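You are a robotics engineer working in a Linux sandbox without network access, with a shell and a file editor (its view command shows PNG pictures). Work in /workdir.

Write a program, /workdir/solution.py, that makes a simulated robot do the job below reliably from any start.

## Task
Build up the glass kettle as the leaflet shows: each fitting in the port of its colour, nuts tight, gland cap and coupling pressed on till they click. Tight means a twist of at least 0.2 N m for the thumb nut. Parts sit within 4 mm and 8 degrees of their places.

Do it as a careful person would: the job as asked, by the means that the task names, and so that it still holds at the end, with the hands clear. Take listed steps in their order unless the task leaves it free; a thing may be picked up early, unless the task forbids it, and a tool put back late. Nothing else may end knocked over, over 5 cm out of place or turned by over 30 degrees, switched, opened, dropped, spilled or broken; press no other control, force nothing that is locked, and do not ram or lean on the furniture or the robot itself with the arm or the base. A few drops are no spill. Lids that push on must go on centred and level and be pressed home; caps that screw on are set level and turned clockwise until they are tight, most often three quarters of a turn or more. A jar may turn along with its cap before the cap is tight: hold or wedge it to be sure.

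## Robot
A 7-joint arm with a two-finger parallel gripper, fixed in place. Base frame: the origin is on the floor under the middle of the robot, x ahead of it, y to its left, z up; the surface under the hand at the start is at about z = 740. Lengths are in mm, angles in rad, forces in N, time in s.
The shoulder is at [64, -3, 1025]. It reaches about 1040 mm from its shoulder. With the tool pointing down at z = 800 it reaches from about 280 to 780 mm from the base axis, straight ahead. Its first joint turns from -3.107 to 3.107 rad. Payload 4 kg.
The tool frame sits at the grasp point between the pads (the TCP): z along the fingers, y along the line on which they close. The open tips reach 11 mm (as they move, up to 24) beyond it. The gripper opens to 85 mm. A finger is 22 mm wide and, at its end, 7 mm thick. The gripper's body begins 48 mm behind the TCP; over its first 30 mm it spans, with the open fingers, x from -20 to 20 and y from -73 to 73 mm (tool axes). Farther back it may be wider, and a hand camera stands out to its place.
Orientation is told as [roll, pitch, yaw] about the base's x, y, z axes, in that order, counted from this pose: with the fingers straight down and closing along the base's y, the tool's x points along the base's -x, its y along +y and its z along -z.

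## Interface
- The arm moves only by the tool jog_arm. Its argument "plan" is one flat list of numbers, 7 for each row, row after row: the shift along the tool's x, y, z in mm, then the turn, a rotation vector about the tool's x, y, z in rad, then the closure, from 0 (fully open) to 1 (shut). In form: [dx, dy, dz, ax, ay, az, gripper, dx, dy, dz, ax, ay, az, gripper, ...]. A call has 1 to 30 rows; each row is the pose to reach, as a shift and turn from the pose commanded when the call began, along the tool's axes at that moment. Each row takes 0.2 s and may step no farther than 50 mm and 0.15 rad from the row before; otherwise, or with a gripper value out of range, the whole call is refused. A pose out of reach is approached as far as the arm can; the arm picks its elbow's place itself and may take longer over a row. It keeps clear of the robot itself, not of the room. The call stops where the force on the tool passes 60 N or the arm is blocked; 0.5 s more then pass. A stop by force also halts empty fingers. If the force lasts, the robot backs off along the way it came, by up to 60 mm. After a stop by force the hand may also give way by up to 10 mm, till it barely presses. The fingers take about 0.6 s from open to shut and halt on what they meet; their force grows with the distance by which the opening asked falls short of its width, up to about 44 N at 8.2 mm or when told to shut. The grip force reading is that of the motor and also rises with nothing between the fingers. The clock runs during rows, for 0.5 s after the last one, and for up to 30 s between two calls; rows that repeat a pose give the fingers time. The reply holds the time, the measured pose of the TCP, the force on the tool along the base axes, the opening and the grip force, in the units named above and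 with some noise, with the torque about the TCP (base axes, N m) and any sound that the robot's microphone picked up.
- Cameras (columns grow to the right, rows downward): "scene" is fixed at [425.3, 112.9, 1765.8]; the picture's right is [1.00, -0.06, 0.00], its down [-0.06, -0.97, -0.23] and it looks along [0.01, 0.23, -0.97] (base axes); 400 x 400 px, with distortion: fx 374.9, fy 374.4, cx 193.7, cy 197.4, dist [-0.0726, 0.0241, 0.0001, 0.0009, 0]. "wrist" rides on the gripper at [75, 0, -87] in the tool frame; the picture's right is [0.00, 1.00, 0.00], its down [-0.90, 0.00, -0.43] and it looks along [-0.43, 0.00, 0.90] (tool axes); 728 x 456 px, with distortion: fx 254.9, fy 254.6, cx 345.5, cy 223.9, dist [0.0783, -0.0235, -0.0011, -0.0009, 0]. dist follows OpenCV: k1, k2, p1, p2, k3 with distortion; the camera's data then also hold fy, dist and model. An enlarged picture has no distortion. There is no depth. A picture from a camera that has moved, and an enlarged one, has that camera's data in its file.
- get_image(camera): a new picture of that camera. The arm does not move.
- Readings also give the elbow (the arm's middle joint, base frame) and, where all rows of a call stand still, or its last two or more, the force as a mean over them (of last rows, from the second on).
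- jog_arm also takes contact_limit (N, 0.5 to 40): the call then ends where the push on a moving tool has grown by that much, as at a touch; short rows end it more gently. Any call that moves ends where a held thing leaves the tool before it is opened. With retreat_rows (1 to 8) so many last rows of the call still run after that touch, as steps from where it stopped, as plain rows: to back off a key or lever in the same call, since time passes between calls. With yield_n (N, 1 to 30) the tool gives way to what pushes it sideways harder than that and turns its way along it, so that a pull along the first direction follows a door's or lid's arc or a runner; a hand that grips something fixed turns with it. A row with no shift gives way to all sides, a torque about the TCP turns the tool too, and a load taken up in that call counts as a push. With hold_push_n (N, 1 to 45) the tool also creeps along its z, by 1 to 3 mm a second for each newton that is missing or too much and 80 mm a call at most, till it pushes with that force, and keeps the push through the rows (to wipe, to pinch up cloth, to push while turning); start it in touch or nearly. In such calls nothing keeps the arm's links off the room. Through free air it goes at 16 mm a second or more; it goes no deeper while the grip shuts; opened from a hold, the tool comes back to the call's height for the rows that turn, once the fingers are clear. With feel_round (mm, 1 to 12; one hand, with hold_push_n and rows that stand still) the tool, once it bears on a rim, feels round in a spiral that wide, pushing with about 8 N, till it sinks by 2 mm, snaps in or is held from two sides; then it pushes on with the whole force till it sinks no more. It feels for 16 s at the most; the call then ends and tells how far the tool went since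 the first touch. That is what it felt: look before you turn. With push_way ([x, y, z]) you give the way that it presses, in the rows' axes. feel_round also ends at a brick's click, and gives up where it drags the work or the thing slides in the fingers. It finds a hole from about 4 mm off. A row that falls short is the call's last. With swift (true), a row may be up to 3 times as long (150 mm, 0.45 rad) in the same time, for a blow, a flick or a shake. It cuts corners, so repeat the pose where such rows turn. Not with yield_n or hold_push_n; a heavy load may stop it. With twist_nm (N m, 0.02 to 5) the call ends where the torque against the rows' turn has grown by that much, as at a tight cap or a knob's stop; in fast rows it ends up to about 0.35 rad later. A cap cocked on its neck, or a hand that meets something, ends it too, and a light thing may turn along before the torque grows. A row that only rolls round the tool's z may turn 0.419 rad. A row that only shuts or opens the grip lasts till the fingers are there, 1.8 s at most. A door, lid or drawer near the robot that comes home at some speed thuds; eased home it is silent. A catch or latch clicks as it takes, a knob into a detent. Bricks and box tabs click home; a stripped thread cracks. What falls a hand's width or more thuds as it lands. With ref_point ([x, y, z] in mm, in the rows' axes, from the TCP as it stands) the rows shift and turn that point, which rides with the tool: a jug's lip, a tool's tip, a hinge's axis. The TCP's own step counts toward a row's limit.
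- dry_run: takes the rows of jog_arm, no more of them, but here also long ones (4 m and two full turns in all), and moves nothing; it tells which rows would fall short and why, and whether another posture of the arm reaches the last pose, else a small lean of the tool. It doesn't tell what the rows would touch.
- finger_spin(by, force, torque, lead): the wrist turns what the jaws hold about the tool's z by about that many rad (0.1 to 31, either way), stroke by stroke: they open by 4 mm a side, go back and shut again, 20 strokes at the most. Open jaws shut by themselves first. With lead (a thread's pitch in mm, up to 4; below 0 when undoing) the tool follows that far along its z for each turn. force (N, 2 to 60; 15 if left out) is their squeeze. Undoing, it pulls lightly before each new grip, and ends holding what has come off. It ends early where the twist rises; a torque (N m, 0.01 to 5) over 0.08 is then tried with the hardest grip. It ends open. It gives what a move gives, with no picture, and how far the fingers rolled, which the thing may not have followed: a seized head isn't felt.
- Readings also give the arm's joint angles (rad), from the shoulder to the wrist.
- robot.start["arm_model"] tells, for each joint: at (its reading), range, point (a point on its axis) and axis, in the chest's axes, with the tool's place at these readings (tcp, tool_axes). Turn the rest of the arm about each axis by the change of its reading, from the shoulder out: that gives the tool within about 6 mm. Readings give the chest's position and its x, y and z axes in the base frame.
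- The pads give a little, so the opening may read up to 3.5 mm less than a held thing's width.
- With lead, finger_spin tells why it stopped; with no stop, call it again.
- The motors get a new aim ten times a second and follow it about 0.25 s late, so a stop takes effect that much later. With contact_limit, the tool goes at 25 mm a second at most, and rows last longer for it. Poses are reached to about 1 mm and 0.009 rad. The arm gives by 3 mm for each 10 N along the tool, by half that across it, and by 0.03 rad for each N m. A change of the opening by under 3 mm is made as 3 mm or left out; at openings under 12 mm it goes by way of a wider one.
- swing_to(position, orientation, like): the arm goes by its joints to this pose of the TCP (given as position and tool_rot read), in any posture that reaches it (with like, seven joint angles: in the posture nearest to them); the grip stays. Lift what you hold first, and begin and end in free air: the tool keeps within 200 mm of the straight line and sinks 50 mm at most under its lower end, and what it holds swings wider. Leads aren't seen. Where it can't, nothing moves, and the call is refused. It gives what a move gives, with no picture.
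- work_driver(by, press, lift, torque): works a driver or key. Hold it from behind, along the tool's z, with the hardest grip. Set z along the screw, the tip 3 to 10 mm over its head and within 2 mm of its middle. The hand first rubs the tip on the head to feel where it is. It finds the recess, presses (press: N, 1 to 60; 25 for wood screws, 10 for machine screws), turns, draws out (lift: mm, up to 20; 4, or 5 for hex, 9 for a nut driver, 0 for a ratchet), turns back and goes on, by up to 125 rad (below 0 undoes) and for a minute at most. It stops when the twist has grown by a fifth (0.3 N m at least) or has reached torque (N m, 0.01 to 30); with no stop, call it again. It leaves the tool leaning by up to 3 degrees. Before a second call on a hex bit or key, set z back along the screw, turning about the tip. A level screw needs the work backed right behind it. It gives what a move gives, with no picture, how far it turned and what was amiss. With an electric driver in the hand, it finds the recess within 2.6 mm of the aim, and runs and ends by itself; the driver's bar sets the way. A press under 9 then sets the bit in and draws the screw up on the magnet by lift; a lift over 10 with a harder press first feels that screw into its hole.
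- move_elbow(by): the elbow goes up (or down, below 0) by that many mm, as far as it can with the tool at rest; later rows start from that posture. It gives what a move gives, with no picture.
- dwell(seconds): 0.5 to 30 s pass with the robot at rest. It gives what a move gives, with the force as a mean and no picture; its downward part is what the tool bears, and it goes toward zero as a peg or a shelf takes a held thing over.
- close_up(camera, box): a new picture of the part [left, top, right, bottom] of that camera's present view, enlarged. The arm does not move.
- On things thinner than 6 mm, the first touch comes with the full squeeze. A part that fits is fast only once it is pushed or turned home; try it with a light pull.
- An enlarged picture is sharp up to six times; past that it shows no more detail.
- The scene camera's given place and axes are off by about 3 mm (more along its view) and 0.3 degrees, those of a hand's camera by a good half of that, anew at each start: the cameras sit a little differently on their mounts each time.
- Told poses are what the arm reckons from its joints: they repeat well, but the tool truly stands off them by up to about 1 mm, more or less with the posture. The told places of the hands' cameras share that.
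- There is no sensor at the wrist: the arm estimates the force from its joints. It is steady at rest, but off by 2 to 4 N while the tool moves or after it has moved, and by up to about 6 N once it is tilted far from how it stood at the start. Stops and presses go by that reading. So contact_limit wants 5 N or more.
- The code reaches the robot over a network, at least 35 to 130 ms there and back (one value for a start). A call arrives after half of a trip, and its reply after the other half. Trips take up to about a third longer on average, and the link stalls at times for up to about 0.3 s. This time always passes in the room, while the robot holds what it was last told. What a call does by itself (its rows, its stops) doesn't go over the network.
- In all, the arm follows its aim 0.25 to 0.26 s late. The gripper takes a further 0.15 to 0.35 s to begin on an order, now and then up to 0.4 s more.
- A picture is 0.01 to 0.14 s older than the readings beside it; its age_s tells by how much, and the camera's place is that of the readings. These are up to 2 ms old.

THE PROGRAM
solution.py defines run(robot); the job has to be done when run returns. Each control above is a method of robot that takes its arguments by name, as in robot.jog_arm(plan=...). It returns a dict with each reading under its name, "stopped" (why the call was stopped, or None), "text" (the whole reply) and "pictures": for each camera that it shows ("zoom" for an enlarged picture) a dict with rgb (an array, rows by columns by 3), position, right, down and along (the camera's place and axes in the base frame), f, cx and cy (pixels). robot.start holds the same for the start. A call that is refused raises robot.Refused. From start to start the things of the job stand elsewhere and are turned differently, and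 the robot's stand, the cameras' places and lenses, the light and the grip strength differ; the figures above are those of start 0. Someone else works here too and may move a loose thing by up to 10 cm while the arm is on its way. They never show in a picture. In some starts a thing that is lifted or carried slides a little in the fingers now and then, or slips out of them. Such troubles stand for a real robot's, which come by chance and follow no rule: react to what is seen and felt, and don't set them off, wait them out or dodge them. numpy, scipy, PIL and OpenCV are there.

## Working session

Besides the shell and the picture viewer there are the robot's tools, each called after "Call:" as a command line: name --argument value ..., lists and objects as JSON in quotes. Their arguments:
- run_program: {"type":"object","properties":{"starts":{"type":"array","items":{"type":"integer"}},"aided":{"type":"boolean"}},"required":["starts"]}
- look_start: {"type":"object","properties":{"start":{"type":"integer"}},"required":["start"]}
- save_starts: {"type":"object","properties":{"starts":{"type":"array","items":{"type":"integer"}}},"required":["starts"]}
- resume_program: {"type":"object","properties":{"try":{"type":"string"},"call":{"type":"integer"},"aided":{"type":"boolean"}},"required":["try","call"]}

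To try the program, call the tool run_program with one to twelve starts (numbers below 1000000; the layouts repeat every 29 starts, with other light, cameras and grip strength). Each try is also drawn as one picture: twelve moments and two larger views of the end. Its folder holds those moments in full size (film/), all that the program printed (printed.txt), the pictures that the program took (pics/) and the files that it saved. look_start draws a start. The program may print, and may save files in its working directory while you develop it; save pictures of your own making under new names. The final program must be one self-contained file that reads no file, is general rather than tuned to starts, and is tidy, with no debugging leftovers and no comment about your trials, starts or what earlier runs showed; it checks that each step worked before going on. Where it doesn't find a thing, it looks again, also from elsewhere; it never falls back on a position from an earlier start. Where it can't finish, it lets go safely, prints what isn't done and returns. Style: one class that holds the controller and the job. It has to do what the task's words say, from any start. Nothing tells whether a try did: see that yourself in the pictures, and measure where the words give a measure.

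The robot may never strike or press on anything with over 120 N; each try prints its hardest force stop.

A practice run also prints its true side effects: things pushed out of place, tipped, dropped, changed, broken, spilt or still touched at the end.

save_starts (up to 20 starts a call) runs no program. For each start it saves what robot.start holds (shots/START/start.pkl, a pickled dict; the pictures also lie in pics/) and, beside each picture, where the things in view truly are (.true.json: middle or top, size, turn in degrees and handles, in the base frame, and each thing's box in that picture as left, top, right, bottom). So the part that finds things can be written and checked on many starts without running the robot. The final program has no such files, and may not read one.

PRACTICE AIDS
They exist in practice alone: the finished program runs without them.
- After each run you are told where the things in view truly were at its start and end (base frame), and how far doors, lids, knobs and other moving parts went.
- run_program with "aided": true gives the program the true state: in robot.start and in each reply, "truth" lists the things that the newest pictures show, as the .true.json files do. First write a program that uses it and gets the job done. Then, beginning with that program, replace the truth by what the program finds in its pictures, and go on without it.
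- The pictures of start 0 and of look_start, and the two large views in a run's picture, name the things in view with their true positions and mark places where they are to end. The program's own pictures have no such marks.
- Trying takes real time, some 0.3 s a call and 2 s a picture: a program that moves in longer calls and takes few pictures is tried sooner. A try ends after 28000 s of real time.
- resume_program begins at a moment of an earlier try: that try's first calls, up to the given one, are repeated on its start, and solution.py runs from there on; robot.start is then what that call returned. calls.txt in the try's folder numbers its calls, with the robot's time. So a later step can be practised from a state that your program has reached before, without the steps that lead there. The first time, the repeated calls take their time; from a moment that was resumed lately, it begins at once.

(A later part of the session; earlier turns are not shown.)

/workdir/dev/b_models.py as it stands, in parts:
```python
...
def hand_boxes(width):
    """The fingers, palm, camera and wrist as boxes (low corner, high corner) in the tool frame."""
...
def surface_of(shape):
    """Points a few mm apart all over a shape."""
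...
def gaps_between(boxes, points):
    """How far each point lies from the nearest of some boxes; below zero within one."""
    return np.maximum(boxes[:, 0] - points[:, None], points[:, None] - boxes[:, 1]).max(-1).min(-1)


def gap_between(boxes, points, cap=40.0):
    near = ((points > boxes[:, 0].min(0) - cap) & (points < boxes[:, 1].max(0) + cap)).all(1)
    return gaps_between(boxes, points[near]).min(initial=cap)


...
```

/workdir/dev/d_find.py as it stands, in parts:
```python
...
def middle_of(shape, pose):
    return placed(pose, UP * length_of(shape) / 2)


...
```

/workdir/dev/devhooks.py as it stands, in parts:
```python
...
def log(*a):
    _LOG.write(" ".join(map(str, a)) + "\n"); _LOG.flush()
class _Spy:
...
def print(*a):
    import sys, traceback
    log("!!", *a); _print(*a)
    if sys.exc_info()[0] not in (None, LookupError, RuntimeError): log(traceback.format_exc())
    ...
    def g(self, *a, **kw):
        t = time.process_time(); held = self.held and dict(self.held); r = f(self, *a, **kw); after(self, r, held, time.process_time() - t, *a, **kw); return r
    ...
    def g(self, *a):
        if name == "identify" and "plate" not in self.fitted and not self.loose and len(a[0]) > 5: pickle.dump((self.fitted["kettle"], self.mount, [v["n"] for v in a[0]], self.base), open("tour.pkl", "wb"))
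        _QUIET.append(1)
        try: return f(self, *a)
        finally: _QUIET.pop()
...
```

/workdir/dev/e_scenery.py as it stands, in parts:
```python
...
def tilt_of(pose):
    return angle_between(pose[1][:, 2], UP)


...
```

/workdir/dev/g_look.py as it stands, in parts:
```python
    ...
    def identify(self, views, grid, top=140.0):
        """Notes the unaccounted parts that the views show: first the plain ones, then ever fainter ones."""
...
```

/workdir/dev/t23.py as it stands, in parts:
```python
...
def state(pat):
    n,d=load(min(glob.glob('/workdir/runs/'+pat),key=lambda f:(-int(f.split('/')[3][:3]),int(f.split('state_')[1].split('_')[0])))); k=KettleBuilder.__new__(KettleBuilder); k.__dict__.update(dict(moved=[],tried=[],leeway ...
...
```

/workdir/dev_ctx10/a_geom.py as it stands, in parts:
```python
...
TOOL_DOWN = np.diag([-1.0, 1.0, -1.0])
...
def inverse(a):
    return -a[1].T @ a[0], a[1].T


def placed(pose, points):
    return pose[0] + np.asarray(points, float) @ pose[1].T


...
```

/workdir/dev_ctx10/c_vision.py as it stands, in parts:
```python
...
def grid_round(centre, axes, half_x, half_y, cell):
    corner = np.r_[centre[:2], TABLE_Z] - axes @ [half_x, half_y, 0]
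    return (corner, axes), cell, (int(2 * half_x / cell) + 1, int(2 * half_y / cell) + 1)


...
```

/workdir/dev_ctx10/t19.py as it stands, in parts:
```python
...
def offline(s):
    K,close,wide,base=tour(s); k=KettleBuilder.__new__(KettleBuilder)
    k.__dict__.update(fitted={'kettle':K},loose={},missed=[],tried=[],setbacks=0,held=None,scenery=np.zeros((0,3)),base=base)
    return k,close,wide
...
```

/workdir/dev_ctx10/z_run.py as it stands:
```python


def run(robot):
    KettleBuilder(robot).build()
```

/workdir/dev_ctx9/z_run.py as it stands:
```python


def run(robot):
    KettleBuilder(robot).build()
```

View /workdir/pics/m.png

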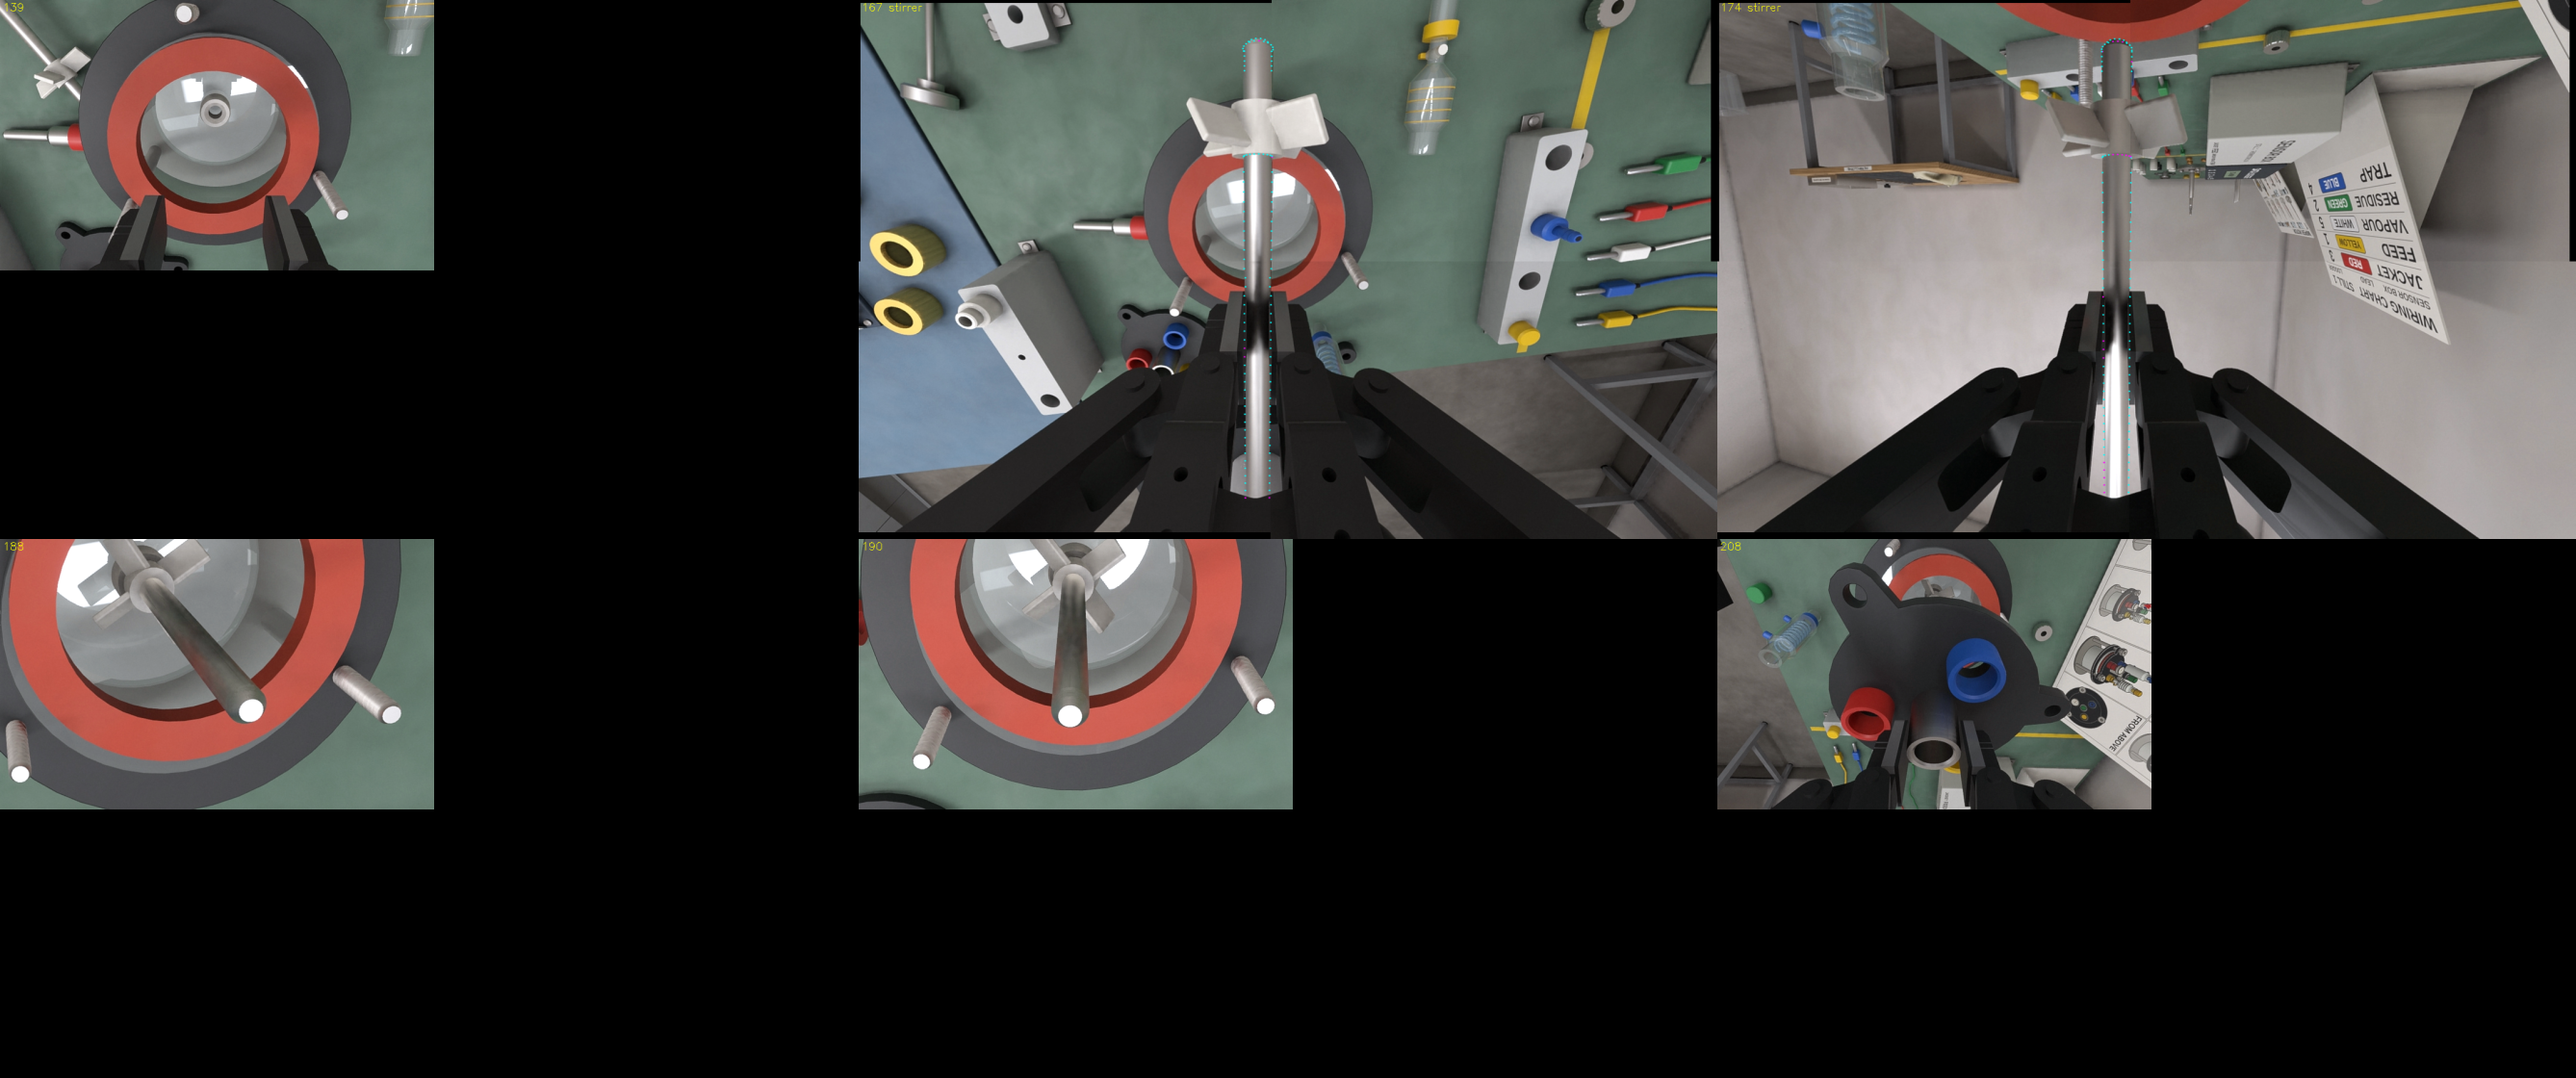

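```bash
cd /workdir && sed -n '/^JOB/,/"plate"/p' dev/e_scenery.py; grep -E "^  #(179|18[0-4]) " runs/036_start184/log.txt | cut -c1-200; cat > /tmp/t.py <<'E'
exec(open('/workdir/dev/t23.py').read().split("if __name__")[0])
import re
k=state('036_start184/state_*ring.pkl')
for l in open('/workdir/runs/036_start184/log.txt'):
    m=re.match(r'  #(18[0-4]) .* p (\[.*?\]) (\[.*?\]) f .* w (\S+)',l)
    if m:
        tool=(np.array(eval(m[2])),Rotation.from_euler('xyz',eval(m[3])).as_matrix()@TOOL_DOWN); B=hand_boxes(float(m[4]))
        for n in ('ring','kettle'):
            P=placed(inverse(tool),placed(k.fitted[n],surface_of(n))); g=[gap_between(B[i:i+1],P) for i in range(len(B))]; i=np.argmin(g)
            print(m[1],n,np.round(g[:10],1),P[gaps_between(B[i:i+1],P).argmin()].round(1))
print(hand_boxes(24.5)[:8].reshape(8,6).round(1))
E
OMP_NUM_THREADS=1 python3 /tmp/t.py
```

```text
JOB = {
    "ring": ("kettle", (0, 0, 100), 24, 3, 2),
    "stirrer": ("kettle", (0, 0, 26), 90, 8, 0),
    "plate": ("kettle", (0, 0, 112), 94, 4, 0),
  #179 t245 r597 jog_a 14 {'contact_limit': 7.0} p [506.0, -63.5, 874.0] [0.01, -1.274, -1.85] f [-1.0, 0.6, -0.1] tz 0.64 w 9.9 49.8 q3 -0.0  
  #180 t247 r601 jog_a 5 {'contact_limit': 7.0} p [506.2, -62.4, 868.8] [-0.002, -1.272, -1.829] f [4.2, 2.1, -1.1] tz -0.09 w 9.9 49.7 q3 -0.0 stopped in row 5: TOUCH 
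  #181 t248 r603 jog_a 1  p [506.3, -62.3, 869.6] [-0.004, -1.272, -1.824] f [2.0, 0.1, -2.5] tz -0.13 w 9.9 50.3 q3 -0.0  
  #182 t249 r606 jog_a 3 {'contact_limit': 7.0} p [506.3, -62.6, 868.3] [-0.007, -1.272, -1.822] f [2.0, 0.1, 0.8] tz 0.02 w 9.9 50.4 q3 -0.0 stopped in row 3: TOUCH 
  #183 t250 r609 jog_a 1  p [508.8, -60.4, 868.5] [-0.002, -1.264, -1.829] f [5.1, 2.2, 1.6] tz 0.06 w 24.5 0.0 q3 -0.0  
  #184 t251 r611 jog_a 4  p [514.6, -28.3, 878.8] [-0.003, -1.264, -1.824] f [1.7, 2.8, -0.3] tz 0.01 w 24.5 0.1 q3 -0.0  
180 ring [12.1 12.8 13.  14.   5.8  6.9  4.1  4.  13.   9.5] [ 23.5 -32.5 -18.7]
180 kettle [20.5 19.9 21.3 20.7 13.9 13.2 10.2 10.2  5.3  5.3] [  2.5 -50.6 -42.7]
181 ring [12.8 13.1 13.7 14.5  6.5  7.6  4.7  4.8 13.6 10.3] [ 23.8  23.9 -17.8]
181 kettle [20.7 20.7 21.4 21.3 13.8 13.9 10.9 10.1  5.5  5.5] [  3.3 -52.1 -42.5]
182 ring [11.6 12.4 12.6 13.7  5.5  6.5  3.6  3.6 12.5  9.2] [ 23.1  38.2 -20.3]
182 kettle [20.1 19.7 20.8 20.8 13.5 13.3  9.7  9.9  4.9  4.9] [  2.1 -50.7 -43.1]
183 ring [ 9.8 11.1  9.4 11.9  6.1  6.2  4.2  4.1 13.  10.2] [ 23.6 -18.8 -19.5]
183 kettle [17.3 18.3 17.4 18.4 12.9 11.9 10.5  4.9  7.7  7.7] [ 21.2 -49.1 -29.5]
184 ring [10.2 10.1 10.8 11.2 14.3 14.3 19.2 19.2 40.  40. ] [ 21.1 -29.6  22.6]
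184 kettle [17.9 17.8 17.6 18.1 20.4 10.  20.7 16.5 34.4 31. ] [  1.4 -47.3  -5. ]
[[-11.   12.2 -13.9  11.   20.2  24.1]
 [-11.  -20.2 -13.9  11.  -12.2  24.1]
 [ -8.   12.2 -13.9   8.   26.8  19.1]
 [ -8.  -26.8 -13.9   8.  -12.2  19.1]
 [-14.   12.2 -22.9  14.   37.2 -13.9]
 [-14.  -37.2 -22.9  14.  -12.2 -13.9]
 [-19.5  12.2 -50.9  19.5  44.2 -22.9]
 [-19.5 -44.2 -50.9  19.5 -12.2 -22.9]]
```

```bash
cd /workdir && cat > /tmp/t2.py <<'E'
exec(open('/workdir/dev/t19.py').read().split("if __name__")[0])
k,close,wide=offline(196); K=k.fitted['kettle']; J=k.judge_in
def j(*a):
    r=J(*a)
    if a[0]=='gland': print('  judged',round(r[0],2),middle_of('gland',r[1]).round(),round(np.degrees(tilt_of(r[1]))))
    return r
k.judge_in=j
k.identify(close,grid_round(placed(K,[0,-10,0]),K[1],420,300,2.5)); print(middle_of('gland',k.loose['gland']))
print(J('gland',(np.array([305,490,794.]),np.eye(3)),close)[0])
E
OMP_NUM_THREADS=1 python3 /tmp/t2.py; grep -h "^PLAN stirrer" runs/03[0-6]*/log.txt | cut -c1-110 | sed -E 's/ +/ /g' | sort -k4 | tail -n 22
```

```text
  judged 1.01 [305. 489. 818.] 0
  judged 1.07 [305. 325. 771.] 0
  judged 0.7 [305. 325. 780.] 179
  judged 0.41 [526. 579. 752.] 90
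  judged 0.42 [679. 128. 770.] 73
  judged 0.3 [181. 581. 775.] 0
[304.807 325.088 770.919]
1.0081010800597179
PLAN stirrer None cpu 1.1 leeway 3
PLAN stirrer None cpu 1.1 leeway 6
PLAN stirrer None cpu 1.1 leeway 9
PLAN stirrer None cpu 1.5 leeway 6
PLAN stirrer None cpu 1.7 leeway 6
PLAN stirrer None cpu 3.0 
PLAN stirrer None cpu 3.0 leeway 15
PLAN stirrer None cpu 3.0 leeway 18
PLAN stirrer None cpu 3.0 leeway 3
PLAN stirrer None cpu 3.1 leeway 12
PLAN stirrer None cpu 3.1 leeway 6
PLAN stirrer None cpu 3.2 leeway 9
PLAN stirrer None cpu 4.4 leeway 6
PLAN stirrer None cpu 4.4 leeway 6
PLAN stirrer None cpu 4.6 leeway 9
PLAN stirrer None cpu 4.7 leeway 9
PLAN stirrer None cpu 5.1 leeway 12
PLAN stirrer None cpu 5.2 leeway 18
PLAN stirrer None cpu 5.3 leeway 15
PLAN stirrer None cpu 5.3 leeway 18
PLAN stirrer None cpu 5.4 leeway 12
PLAN stirrer None cpu 5.4 leeway 15
```

```bash
cd /workdir && ls && ls dev && wc -l dev/[a-h]_*.py dev/z_run.py && cat dev/h_job.py
```

```text
B
C
L
S
__pycache__
build.py
dev
dev_ctx10
dev_ctx2
dev_ctx3
dev_ctx4
dev_ctx7
dev_ctx8
dev_ctx9
ed.py
mont.py
pics
runs
shots
solution.py
start0
truth.py
zm.py
a_geom.py
b_models.py
base0.py
bundle.py
c_vision.py
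d_find.py
dbg.py
devhooks.py
e_scenery.py
f_arm.py
g_look.py
h_job.py
meas.py
mock.py
mounts.pkl
show.py
t1.py
t10.py
t11.py
t12.py
t13.py
t14.py
t15.py
t16.py
t17.py
t18.py
t19.py
t2.py
t20.py
t21.py
t22.py
t23.py
t24.py
t25.py
t26.py
t27.py
t28.py
t29.py
t3.py
t30.py
t31.py
t32.py
t33.py
t34.py
t35.py
t36.py
t37.py
t38.py
t39.py
t4.py
t40.py
t5.py
t6.py
t7.py
t8.py
t9.py
x1.py
x10.py
x2.py
x3.py
x4.py
x5.py
x6.py
x7.py
x8.py
x9.py
xlib.py
z_run.py
    90 dev/a_geom.py
   132 dev/b_models.py
   379 dev/c_vision.py
   257 dev/d_find.py
   194 dev/e_scenery.py
   293 dev/f_arm.py
   231 dev/g_look.py
   518 dev/h_job.py
     4 dev/z_run.py
  2098 total
    # ------------------------------------------------------------ planning a grip

    def seat_of(self, name):
        """The pose in which a part is fitted."""
        host, place = JOB[name][:2]
        return placed(self.fitted[host], place), self.fitted["kettle"][1]

    def hindrance(self, tool, width, points):
        """The drawback of coming down to a pose with the open hand, for want of room, and the opening to have.

        The points are those of other parts. The scenery is known less well, and counts as shrunk by the leeway
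        except where the hand has touched it.
        """
        shut = hand_boxes(width)
        if height_of(tool, shut) < 1.5 or height_of(tool, shut[8:]) < 8:
            return np.inf, OPEN
        whole = [(cloud - tool[0]) @ tool[1] for cloud in (np.vstack([points, self.touched]), self.scenery)]
        near = [cloud[np.abs(cloud - [0, 0, -10]).max(1) < 125] for cloud in whole]

        def gap(boxes, clouds, height=0.0):
            boxes = boxes + height * tool[1][2]
            return min(gap_between(boxes, clouds[0]), gap_between(boxes, clouds[1]) + self.leeway)

        shut_gap = gap(shut[:8], near)
        body = gap(shut[8:], whole) if shut_gap > 1 else 0.0
        for opening, drawback in ((width + 22, 0.0), (width + 14, 0.1), (width + 8, 0.4)) if body > 4 - self.leeway / 6 else ():
            boxes = hand_boxes(opening)
            open_gap = gap(boxes[:8], near)
            if open_gap > (0.5 if drawback > 0.1 else 2.5) and all(gap(boxes, whole, up) > 0.5 for up in (20, 45)):
                return drawback + 0.3 / min(open_gap, shut_gap) + 3 / body + 0.1 * self.leeway * (open_gap < 8), opening
        return np.inf, OPEN

    def plan(self, name, goals, way=0, drop=0, ignoring=None):
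        """The best grip that takes a loose part to one of the goals from so far above it, or None.

        The hand may let go of the part up to drop above the goal.
        """
        shape, pose, points = shape_of(name), self.loose[name], self.surfaces(name, ignoring)
        angles = azimuth(pose[1][2]) + np.arange(72) * np.pi / 36
        rolls = [(roll, rolled(pose, roll)) for roll in angles]
        choices = []
        for grip in grips_of(shape):
            if compose(goals[0], grip["tool"])[1][2, 2] < 0.05 and not (way and grip["unfit"]):
                boxes, tools = hand_boxes(grip["width"]), [(roll, compose(at, grip["tool"])) for roll, at in rolls]
                choices += [(grip, roll, tool) for roll, tool in tools if tool[1][2, 2] < -0.3 and height_of(tool, boxes) > 1.5]
        if not choices:
            return None
        costs = self.awkwardness([tool for _, _, tool in choices], 60)
        costs += [grip["drawback"] + abs(tool[1][2, 1]) + 0.3 * (1 + tool[1][2, 2]) for grip, _, tool in choices]
        for position, axes in self.tried:
            costs += [np.linalg.norm(tool[0] - position) < 10 and np.abs(tool[1] - axes).max() < 0.3 for _, _, tool in choices]
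        best, endings = {"cost": np.inf}, {}
        for k in np.argsort(costs):
            grip, roll, tool = choices[k]
            if costs[k] + 0.25 >= best["cost"]:
                break
            key = (id(grip), roll * (name == "plate"))
            if key in endings and costs[k] + endings[key][0] >= best["cost"]:
                continue
            hindrance, opening = self.hindrance(tool, grip["width"], points)
            if costs[k] + hindrance >= best["cost"]:
                continue
            if key not in endings:
                endings[key] = self.ending(grip, [rolled(goal, key[1]) for goal in goals], way, drop, points)
            cost = costs[k] + hindrance + endings[key][0]
            if cost < best["cost"]:
                best = {"cost": cost, "on": compose(rolled((np.zeros(3), np.eye(3)), roll), grip["tool"]),
                        "width": grip["width"], "opening": opening, **endings[key][1]}
        return best if "on" in best else None

    def awkwardness(self, tools, height):
        """How awkward each tool pose and the one so far above it are for the arm."""
        return self.postures(tools + [above(tool, height) for tool in tools])[1].reshape(2, -1).mean(0)

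    def ending(self, grip, goals, way, drop, points):
        """The drawback and the details of the best way to bring a part in this grip to one of the goals."""
        tools = [compose(goal, grip["tool"]) for goal in goals]
        costs = self.awkwardness(tools, way + 70) + self.random.uniform(0, 0.2 * self.setbacks, len(tools))
        best = (np.inf, {})
        for short in np.arange(0, drop + 1, 4):
            for k in np.argsort(costs):
                if costs[k] + 0.04 * short + 0.1 >= best[0]:
                    break
                hindrance, opening = self.hindrance(above(tools[k], short), grip["width"], points)
                if costs[k] + 0.04 * short + hindrance < best[0]:
                    best = (costs[k] + 0.04 * short + hindrance,
                            {"goal": goals[k], "end": tools[k], "short": short, "release": opening})
        return best

    def plan_fitting(self, name, ignoring=None):
        way, safe, rest = JOB[name][2:]
        seat = above(self.seat_of(name), rest * (name not in SNAPPING))
        seats = [rolled(seat, angle) for angle in np.arange(1 if name == "plate" else 24) * np.pi / 12]
        return self.plan(name, seats, way, min(safe - 3, 12) * (name in SLIM), ignoring)

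    def plan_laying(self, name):
        """A plan that sets a loose part on a free spot within easy reach, as nearly upright as can be."""
        shape, points = shape_of(name), np.vstack([self.obstacles(name), self.loose[name][0]])
        spots = self.bare_spots[np.linalg.norm(self.bare_spots - self.fitted["kettle"][0], axis=1) < 400]
        room = cKDTree(points[:, :2]).query(spots[:, :2])[0]
        remote = np.maximum(np.abs(np.linalg.norm((spots - self.base)[:, :2], axis=1) - 520) - 90, 0)
        spots = spots[np.argsort(0.4 * remote - np.minimum(room, 110))[:60:4]]
        any_way, crosswise, aslant = np.arange(12) * np.pi / 6, (-1.5, -1.1, 1.1, 1.5), (-2.0, -0.6, 0.6, 2.0)
        stances = [(1, any_way), (0, crosswise), (0, aslant), (-1, any_way)]
        for stance, swerves in stances[1:3] if shape in SLIM else stances if shape in SQUAT + PLUGS else stances[:1]:
            goals = [resting_pose(shape, spot, azimuth(self.base - spot) + swerve, stance)
                     for spot in spots for swerve in swerves]
            goals = [goal for goal in goals if gap_between(box_of(shape), placed(inverse(goal), points)) > 12
                     and (shape in SLIM or stance > 0 or self.can_tip(name, goal, np.radians(45 - 90 * stance)))]
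            plan = goals and self.plan(name, goals, drop=4 * (shape in SQUAT))
            if plan:
                return plan

    def can_tip(self, name, pose, lean):
        """Whether a small part at this pose leaves room for a grip at this lean, which gives it a quarter turn."""
        grips = [grip for grip in grips_of(shape_of(name)) if np.isclose(grip["lean"], lean)]
        tools, points = [compose(pose, grip["tool"]) for grip in grips], self.surfaces(name)
        return any(np.isfinite(cost) and self.hindrance(tool, grip["width"], points)[0] < 1.2
                   for grip, tool, cost in zip(grips, tools, self.awkwardness(tools, 60)))

    def lying_on(self, name):
        """The loose parts that lie on this one or stand within it."""
        own = placed(self.loose[name], surface_of(shape_of(name)))
        if name == "ring":
            own = np.vstack([own, (own + self.loose[name][0]) / 2, self.loose[name][0]])
        tree, others = cKDTree(own[:, :2]), []
        for other, pose in self.loose.items():
            points = placed(pose, surface_of(shape_of(other)))
            distance, nearest = tree.query(points[:, :2])
            close = distance < 3
            if other != name and close.sum() > 3 and np.mean(points[close, 2] - own[nearest[close], 2]) > 3:
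                others.append(other)
        return others

    def hemmed_in_by(self, name):
        """The loose parts beside the kettle that no grip would reach any more once this one is fitted."""
        pose, self.loose[name] = self.loose[name], self.seat_of(name)
        others = [other for other, at in self.loose.items() if other != name
                  and np.linalg.norm((middle_of(shape_of(other), at) - self.fitted["kettle"][0])[:2]) < 160
                  and not self.plan_laying(other)]
        self.loose[name] = pose
        return others

    # ------------------------------------------------------------ taking and laying down

    def take(self, name, plan):
        """Measures a loose part closely and picks it up; returns False if it turns out to need another grip."""
        shape, expected = shape_of(name), compose(self.loose[name], plan["on"])
        self.opening = plan["opening"]
        outline = placed(self.loose[name], surface_of(shape))
        height = next((up for up in (65, 85, 105) if self.room_at(above(expected, up), self.scenery) > 0), 125)
        self.measure_loose(name, self.views_round(above(expected, height), outline, 20, shape in SLIM))
        pose = self.loose[name]
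        tool = compose(pose, plan["on"])
        tool = above(tool, max(1.6 - height_of(tool, hand_boxes(plan["width"])), 0))
        hindrance, opening = self.hindrance(tool, plan["width"], self.surfaces(name))
        if not np.isfinite(hindrance):
            if np.linalg.norm(tool[0] - expected[0]) > 2.5 or np.linalg.norm(turn_of(tool[1] @ expected[1].T)) > 0.06:
                return False
            opening = plan["opening"]
        self.opening = opening
        self.tried.append(tool)
        self.clicked = False
        self.move(above(tool, height if self.leeway or height > 65 else 40))
        self.lower(above(tool, 8), tool)
        if self.tool[0][2] > tool[0][2] + 3:
            gaps = gaps_between(hand_boxes(opening), placed(inverse(self.tool), self.scenery))
            self.touched = np.vstack([self.touched, self.scenery[gaps < 8]])
            self.miss(name)
            raise LookupError(f"the fingers can't get round the {name}")
        self.set_opening(plan["width"] - 9)
        if not -4 < self.width - plan["width"] < 2.5:
            self.miss(name)
            raise LookupError(f"the fingers missed the {name}")
        origin, axes = compose(inverse(self.tool), self.loose.pop(name))
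        origin[1] = inverse(plan["on"])[0][1]
        axes = frame(axes[:, 2] * ([0, 1, 0] if abs(axes[1, 2]) > 0.7 else [1, 0, 1]), axes[:, 0])
        self.held = {"name": name, "pose": (origin, axes), "width": self.width, "from": pose, "opening": opening}
        if shape == "stirrer" and in_kettle(self.fitted["kettle"], pose):  # its blades have to pass the ring
            self.held["from"] = self.seat_of(name)
            self.follow([above(self.tool, 8), self.tool_for(above(self.seat_of(name), 35), self.tool)], step=10)
        self.rise(40, step=10)
        return True

    def lower(self, *tools):
        """Takes the hand down through these poses until it bears on something, giving way to pushes from the side."""
        aside = np.zeros(3)
        for position, axes in tools:
            while self.tool[0][2] > position[2] + 1:
                before, force = self.tool[0][2], self.force
                step = 5 if before > position[2] + 14 else 2.5
                if not self.move((position + aside, axes), step=step, contact_limit=7.0)["stopped"]:
                    break
                push, gained = (self.force - force) * [1, 1, 0], before - self.tool[0][2]
                if np.linalg.norm(push) > 5:
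                    aside += GIVE * push
                    self.move((self.tool[0] + GIVE * push, self.tool[1]))
                if gained < 2:
                    return

    def push_down(self, force, **options):
        """Pushes straight down with a force, from where the hand is."""
        rows = np.zeros((1 if options else 5, 6))
        return self.jog(rows, hold_push_n=force, push_way=(-self.tool[1][2]).tolist(), **options)

    def snap(self):
        """Pushes down harder and harder until something has clicked."""
        for force in (15.0, 25.0, 35.0, 45.0):
            if not self.clicked:
                self.push_down(force)
        if not self.clicked:
            self.jog([(*(-2.4 * self.tool[1][2]), 0, 0, 0)] * 3, contact_limit=20.0)

    def tool_for(self, goal, near, keyed=False):
        """The tool's pose that puts the held part at a goal; unless that is keyed, turned about like the one near."""
        axes = goal[1] if keyed else frame(goal[1][:, 2], (near[1] @ self.held["pose"][1])[:, 0])
        return compose((goal[0], axes), inverse(self.held["pose"]))

    def let_go(self, opening):
        """Opens the fingers and draws them back."""
        self.held = None
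        self.set_opening(opening)
        self.move((placed(self.tool, -35 * UP), self.tool[1]), step=10)

    def lay_down(self, goal, near, opening):
        """Lays the held part down at a pose on the bench."""
        tool = self.tool_for(goal, near)
        tool = above(tool, max(3.0 - height_of(tool, hand_boxes(self.width)), 0))
        self.travel(above(tool, 45 + 50 * in_kettle(self.fitted["kettle"], goal)))
        self.lower(above(tool, 8), above(tool, -2))
        self.loose[self.held["name"]] = (goal[0], self.tool[1] @ self.held["pose"][1])
        self.let_go(opening)

    def lay_aside(self, name):
        """Moves a loose part to a free spot, unless that was done often enough; returns whether there was a way to."""
        plan = self.moved.count(name) < 4 and self.plan_laying(name)
        if plan and self.take(name, plan):
            self.lay_down(plan["goal"], plan["end"], plan["release"])
            self.moved.append(name)
        return bool(plan)

    def make_way_for(self, name):
        """Helps a part that no grip takes to its seat: moves it or a neighbour, or trusts the scenery less."""
        middle = middle_of(shape_of(name), self.loose[name])
        neighbours = [other for other, pose in self.loose.items()
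                      if other != name and np.linalg.norm(middle_of(shape_of(other), pose) - middle) < 130]
        if 3 * self.moved.count(name) <= self.leeway and self.lay_aside(name):
            return
        if any(self.plan_fitting(name, ignoring=other) and self.lay_aside(other) for other in neighbours):
            return
        self.leeway += 3
        if self.leeway > 18:
            self.leeway, self.touched = 0.0, self.touched[:0]
            self.miss(name)
            raise LookupError(f"there is no way to take the {name}")

    # ------------------------------------------------------------ fitting

    def measure_seat(self, name, views):
        """The seat of a part as the views show it, or None."""
        shape, (host, place), seat = shape_of(name), JOB[name][:2], self.seat_of(name)
        if shape == "nut":
            stud, support = self.measure("stud", seat, views, 2.0, 0.05, within="kettle")
            seat, support = stud, support * (np.linalg.norm(stud[0] - seat[0]) < 2.5)
        elif shape == "coupling":
            seat, support = self.measure_shaft(views, 2.5)
        else:
            pose, support = self.measure(host, self.fitted[host], views, 3.0, 0.1, roll=0.01)
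            seat = (placed(pose, place), pose[1] if shape == "plate" else seat[1])
            if support > 0.25 and host in ("kettle", "plate"):
                self.shift_kettle(host, pose)
        if shape == "gland" and support > 0.25:
            self.measure_shaft(views, 4.0)
        return standing(seat) if support > 0.25 else None

    def line_up(self, name, plan):
        """Measures the held part and its seat and brings the one over the other; returns the seat."""
        (host, _, way), keyed = JOB[name][:3], name == "plate"
        border, steep = 100 if host == "kettle" and name not in NUTS else 60, plan["end"][1][2, 2] < -0.65
        seat, views = self.seat_of(name), []
        if steep and self.step_aside(above(self.tool_for(seat, plan["end"], keyed), way + 28)):
            views.append(self.picture(seat[0] + way * UP, border))
            self.measure_held()
            self.travel(above(self.tool_for(seat, plan["end"], keyed), way + 28))
            seat = self.measure_seat(name, views + [self.picture(seat[0] + way * UP, border)])
            if seat:
                return seat
        seat = self.measure_seat(name, self.look_down_on(self.seat_of(name)[0] + way * UP, border, True))
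        if not seat:
            self.follow_kettle()
            seat = self.measure_seat(name, self.look_down_on(self.seat_of(name)[0] + way * UP, border, True))
        if not seat:
            raise LookupError(f"the {host} isn't where it was")
        if not steep:
            self.measure_held()
        self.travel(above(self.tool_for(seat, plan["end"], keyed), way + 28))
        self.measure_held()
        return seat

    def insert(self, name, plan):
        """Lowers the held part into its seat, feeling for the way in if it catches; returns whether it is in."""
        way, safe, rest = JOB[name][2:]
        seat = self.line_up(name, plan)
        shaft_top = placed(self.fitted["stirrer"], 180 * UP) if name in ("plate", "gland") else seat[0]
        tool, end = self.tool_for(seat, plan["end"], name == "plate"), rest + plan["short"]
        entry = (tool[0] + (shaft_top - seat[0]) * [1, 1, 0], tool[1])
        path = [above(entry, way + 3), above(entry, way - 6), above(tool, max(way - 16, end)), above(tool, end + 6),
                above(tool, end if plan["short"] else end - 5)]
        self.move(above(entry, way + 12))
        self.clicked = False
        for hop in (0.0, 4.0, -8.0):
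            if hop and name == "stirrer":  # feeling round would lever it out of the fingers
                aside = (self.tool[0] + hop * unit(np.cross(self.tool[1][:, 1], UP)), self.tool[1])
                self.follow([above(self.tool, 4), above(aside, 4)])
            elif hop:
                self.push_down(16.0, feel_round=4.0)
            if hop:
                path = [(position + (self.tool[0] - position) * [1, 1, 0], axes) for position, axes in path]
            if self.tool[0][2] > tool[0][2] + end + 3:
                self.lower(*path)
            if self.tool[0][2] < tool[0][2] + safe:
                for force in (16.0, 28.0)[:1 + (name in PLUGS)]:
                    if self.tool[0][2] > tool[0][2] + end + 2 and name not in NUTS:
                        self.push_down(force)
                return True
        self.rise(way + 20 - self.tool[0][2] + tool[0][2], step=8)
        return False

    def press(self, name, force):
        """Presses a fitted part home with the finger tips."""
        top = placed(self.fitted[name], length_of(name) * UP)
        self.opening = 13.0 if name in ("gland", "cap", "funnel", "condenser") else 0.0
        points, yaw = self.obstacles(name, "stirrer"), azimuth(top - self.base) + np.pi
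        tools = [(top + finger_reach(self.opening) * UP, tool_down(yaw + angle)) for angle in np.linspace(-1.6, 1.6, 13)]
        costs = self.awkwardness(tools, 50) + [3 / max(self.room_at(above(tool, -5), points), 0.1) for tool in tools]
        tool = tools[np.argmin(costs + 0.05 * np.abs(np.arange(13) - 6))]
        self.travel(above(tool, 40))
        self.lower(above(tool, 26), above(tool, 5), above(tool, -8))
        if name in SNAPPING:
            self.snap()
        else:
            self.push_down(force)
        self.rise(55, step=10)

    def check(self, name, highest=12.0):
        """Measures a part that should stand in its seat or up to so far over it; returns how far it does, or None."""
        shape, seat = shape_of(name), self.seat_of(name)
        outline = np.vstack([placed(pose, surface_of(shape)) for pose in (seat, above(seat, highest - 8))])
        views = self.look_down_on(outline[outline[:, 2] > self.fitted["kettle"][0][2] + 95], 20)
        if shape == "stirrer":
            self.fitted[name] = seat
            top, support = self.measure_shaft(views, 11.0, 0.5)
            return top[0][2] - seat[0][2] - SHAFT_FOOT if support > 0.35 else None
        tilt = 0.03 if shape in ("ring", "plate", "funnel", "condenser") else 0.0005
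        pose, support = max((self.measure(name, above(seat, height), views, 2.0, 2.5, tilt, 0.02)
                             for height in np.arange(0, highest + 1, 4)), key=lambda result: result[1])
        if support < 0.35 or np.linalg.norm((pose[0] - seat[0])[:2]) > 3.5 or tilt_of(pose) > 0.06:
            return None
        proud = pose[0][2] - seat[0][2]
        self.fitted[name] = pose if shape == "nut" or proud > 2.2 else above(pose, -proud)
        if shape == "plate":
            self.fitted["stirrer"] = self.seat_of("stirrer")
            self.measure_shaft(views, 5.0)
        return proud

    def settle(self, name, proud):
        """Presses a part that stands proud of its seat home; raises LookupError if it doesn't sit after that."""
        safe, rest = JOB[name][3:]
        for force in () if name in ("ring", "stirrer", "plate") + NUTS else (22.0, 42.0):
            if proud is not None and proud < safe + 3 and (proud > 2.2 or name in SNAPPING and not self.clicked):
                self.press(name, force)
                proud = self.check(name)
        if proud is None or not -3 < proud < 3 + rest * (name in NUTS):
            raise LookupError(f"the {name} doesn't sit in its place")

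    def fell_into_seat(self, name):
        """Whether a part that was lost over its seat has come to sit in it."""
        if not any(other == name and np.linalg.norm((point - self.seat_of(name)[0])[:2]) < 70
                   for other, point in self.missed[-1:]):
            return False
        proud = self.check(name, min(JOB[name][2], 32))
        if proud is None:
            self.fitted.pop(name, None)
            return False
        self.settle(name, proud)
        return True

    def fit_part(self, name):
        """Makes one attempt to get a part into its seat, or clears the way for one; returns whether the part sits."""
        if name not in self.loose:
            if self.fell_into_seat(name):
                return True
            self.look_for(name)
        if any(self.lay_aside(other) for other in self.lying_on(name)):
            return False
        plan = self.plan_fitting(name)
        if not plan:
            self.make_way_for(name)
            return False
        if any(self.lay_aside(other) for other in self.hemmed_in_by(name)) or not self.take(name, plan):
            return False
        if not (self.insert(name, plan) or self.insert(name, plan)):
            raise LookupError(f"the {name} doesn't go in")
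        if name in SNAPPING:
            self.snap()
        self.fitted[name] = compose(self.tool, self.held["pose"])
        self.let_go(plan["release"])
        proud = self.check(name)
        if proud is None:
            self.follow_kettle()
            proud = self.check(name)
        self.settle(name, proud)
        return True

    def screw(self, name, most, twist):
        """Turns a nut clockwise by at most an angle; returns whether it resisted a fresh stroke with this twist (N m)."""
        foot, lowest = self.fitted[name][0], self.seat_of(name)[0][2]
        self.opening = 36.0
        tool = (foot + 29.5 * UP, tool_down(azimuth(foot - self.base) + np.pi))
        self.travel(above(tool, 30))
        self.lower(tool)
        tight = False
        while most > 0.3 and not tight:
            self.roll(self.joints[6] - 2.0)
            self.move((foot + 29.5 * UP, frame(-UP, self.tool[1][:, 0])))
            self.set_opening(15)
            if abs(self.width - 25.5) > 3:
                raise LookupError(f"the {name} isn't on its stud")
            angle, before = min(max(most, 2.0), 4.0), self.tool[1]
            lead = min(THREAD_PITCH / (2 * np.pi), max(foot[2] - lowest, 0) / angle)
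            if self.roll(angle, lead * angle, twist_nm=twist)["stopped"]:
                angle = wrap(turn_of(before.T @ self.tool[1])[2] - 2) + 2
                tight = angle < 1.5
            foot, most = foot - lead * angle * UP, most - angle
            self.set_opening(36)
        self.fitted[name] = (foot, self.fitted[name][1])
        self.rise(35, step=15)
        return tight

    def screw_nuts(self):
        """Runs all nuts down onto the plate, then tightens them in turn, twice round."""
        for name in NUTS:
            left = self.fitted[name][0][2] - self.seat_of(name)[0][2]
            self.screw(name, (left - 0.6) / THREAD_PITCH * 2 * np.pi, 0.5)
        for most in (16.0, 4.0):
            for name in NUTS:
                if not (self.screw(name, most, 0.3) or self.screw(name, 12.0, 0.22)):
                    raise LookupError(f"the {name} doesn't come tight")
        for name in NUTS:
            proud = self.check(name)
            if proud is None or proud > 2.5:
                raise LookupError(f"the {name} isn't down on the plate")

    # ------------------------------------------------------------ the job

    def recover(self):
        """After a setback: puts back what the hand holds, and draws it clear."""
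        if self.held:
            self.lay_down(self.held["from"], compose(self.held["from"], inverse(self.held["pose"])), self.held["opening"])
        else:
            self.set_opening(max(self.width + 8, 40))
            self.rise(40, contact_limit=15.0)
        if self.strayed:
            self.strayed = False
            self.follow_kettle()

    def complete(self, name):
        """Fits a part, trying again after setbacks."""
        self.setbacks, self.leeway, self.moved, self.tried, self.touched = 0, 0.0, [], [], self.touched[:0]
        troubled = False
        for _ in range(40):
            if self.setbacks > 7:
                break
            try:
                if troubled:
                    self.recover()
                troubled = False
                if self.fit_part(name):
                    return
            except LookupError as setback:
                print(f"Trying again: {setback}.")
                self.setbacks, troubled = self.setbacks + 1, True
                if name in self.fitted:
                    self.loose[name] = self.fitted.pop(name)
        raise RuntimeError(f"the {name} can't be fitted")

    def tighten_nuts(self):
        """Screws the nuts tight, trying again after setbacks."""
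        for _ in range(3):
            try:
                return self.screw_nuts()
            except LookupError as setback:
                print(f"Trying again: {setback}.")
                self.strayed = True
                self.recover()
                for name in NUTS:
                    if self.check(name) is None:
                        self.missed.append((name, self.fitted.pop(name)[0]))
                        self.complete(name)
        raise RuntimeError("the nuts can't be tightened")

    def build(self):
        try:
            self.find_kettle()
            self.survey()
            if any(name in SLIM for name in self.unseen()):
                self.setbacks += 1
                self.survey()
            for name in JOB:
                self.complete(name)
                if name == NUTS[-1]:
                    self.tighten_nuts()
            print("The kettle is built up.")
        except (RuntimeError, LookupError, self.robot.Refused) as trouble:
            print(f"Stopped: {trouble}. Not fitted: {', '.join(name for name in JOB if name not in self.fitted)}.")
            with contextlib.suppress(LookupError, self.robot.Refused):
                self.recover()
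        self.rise(60, contact_limit=15.0)
```

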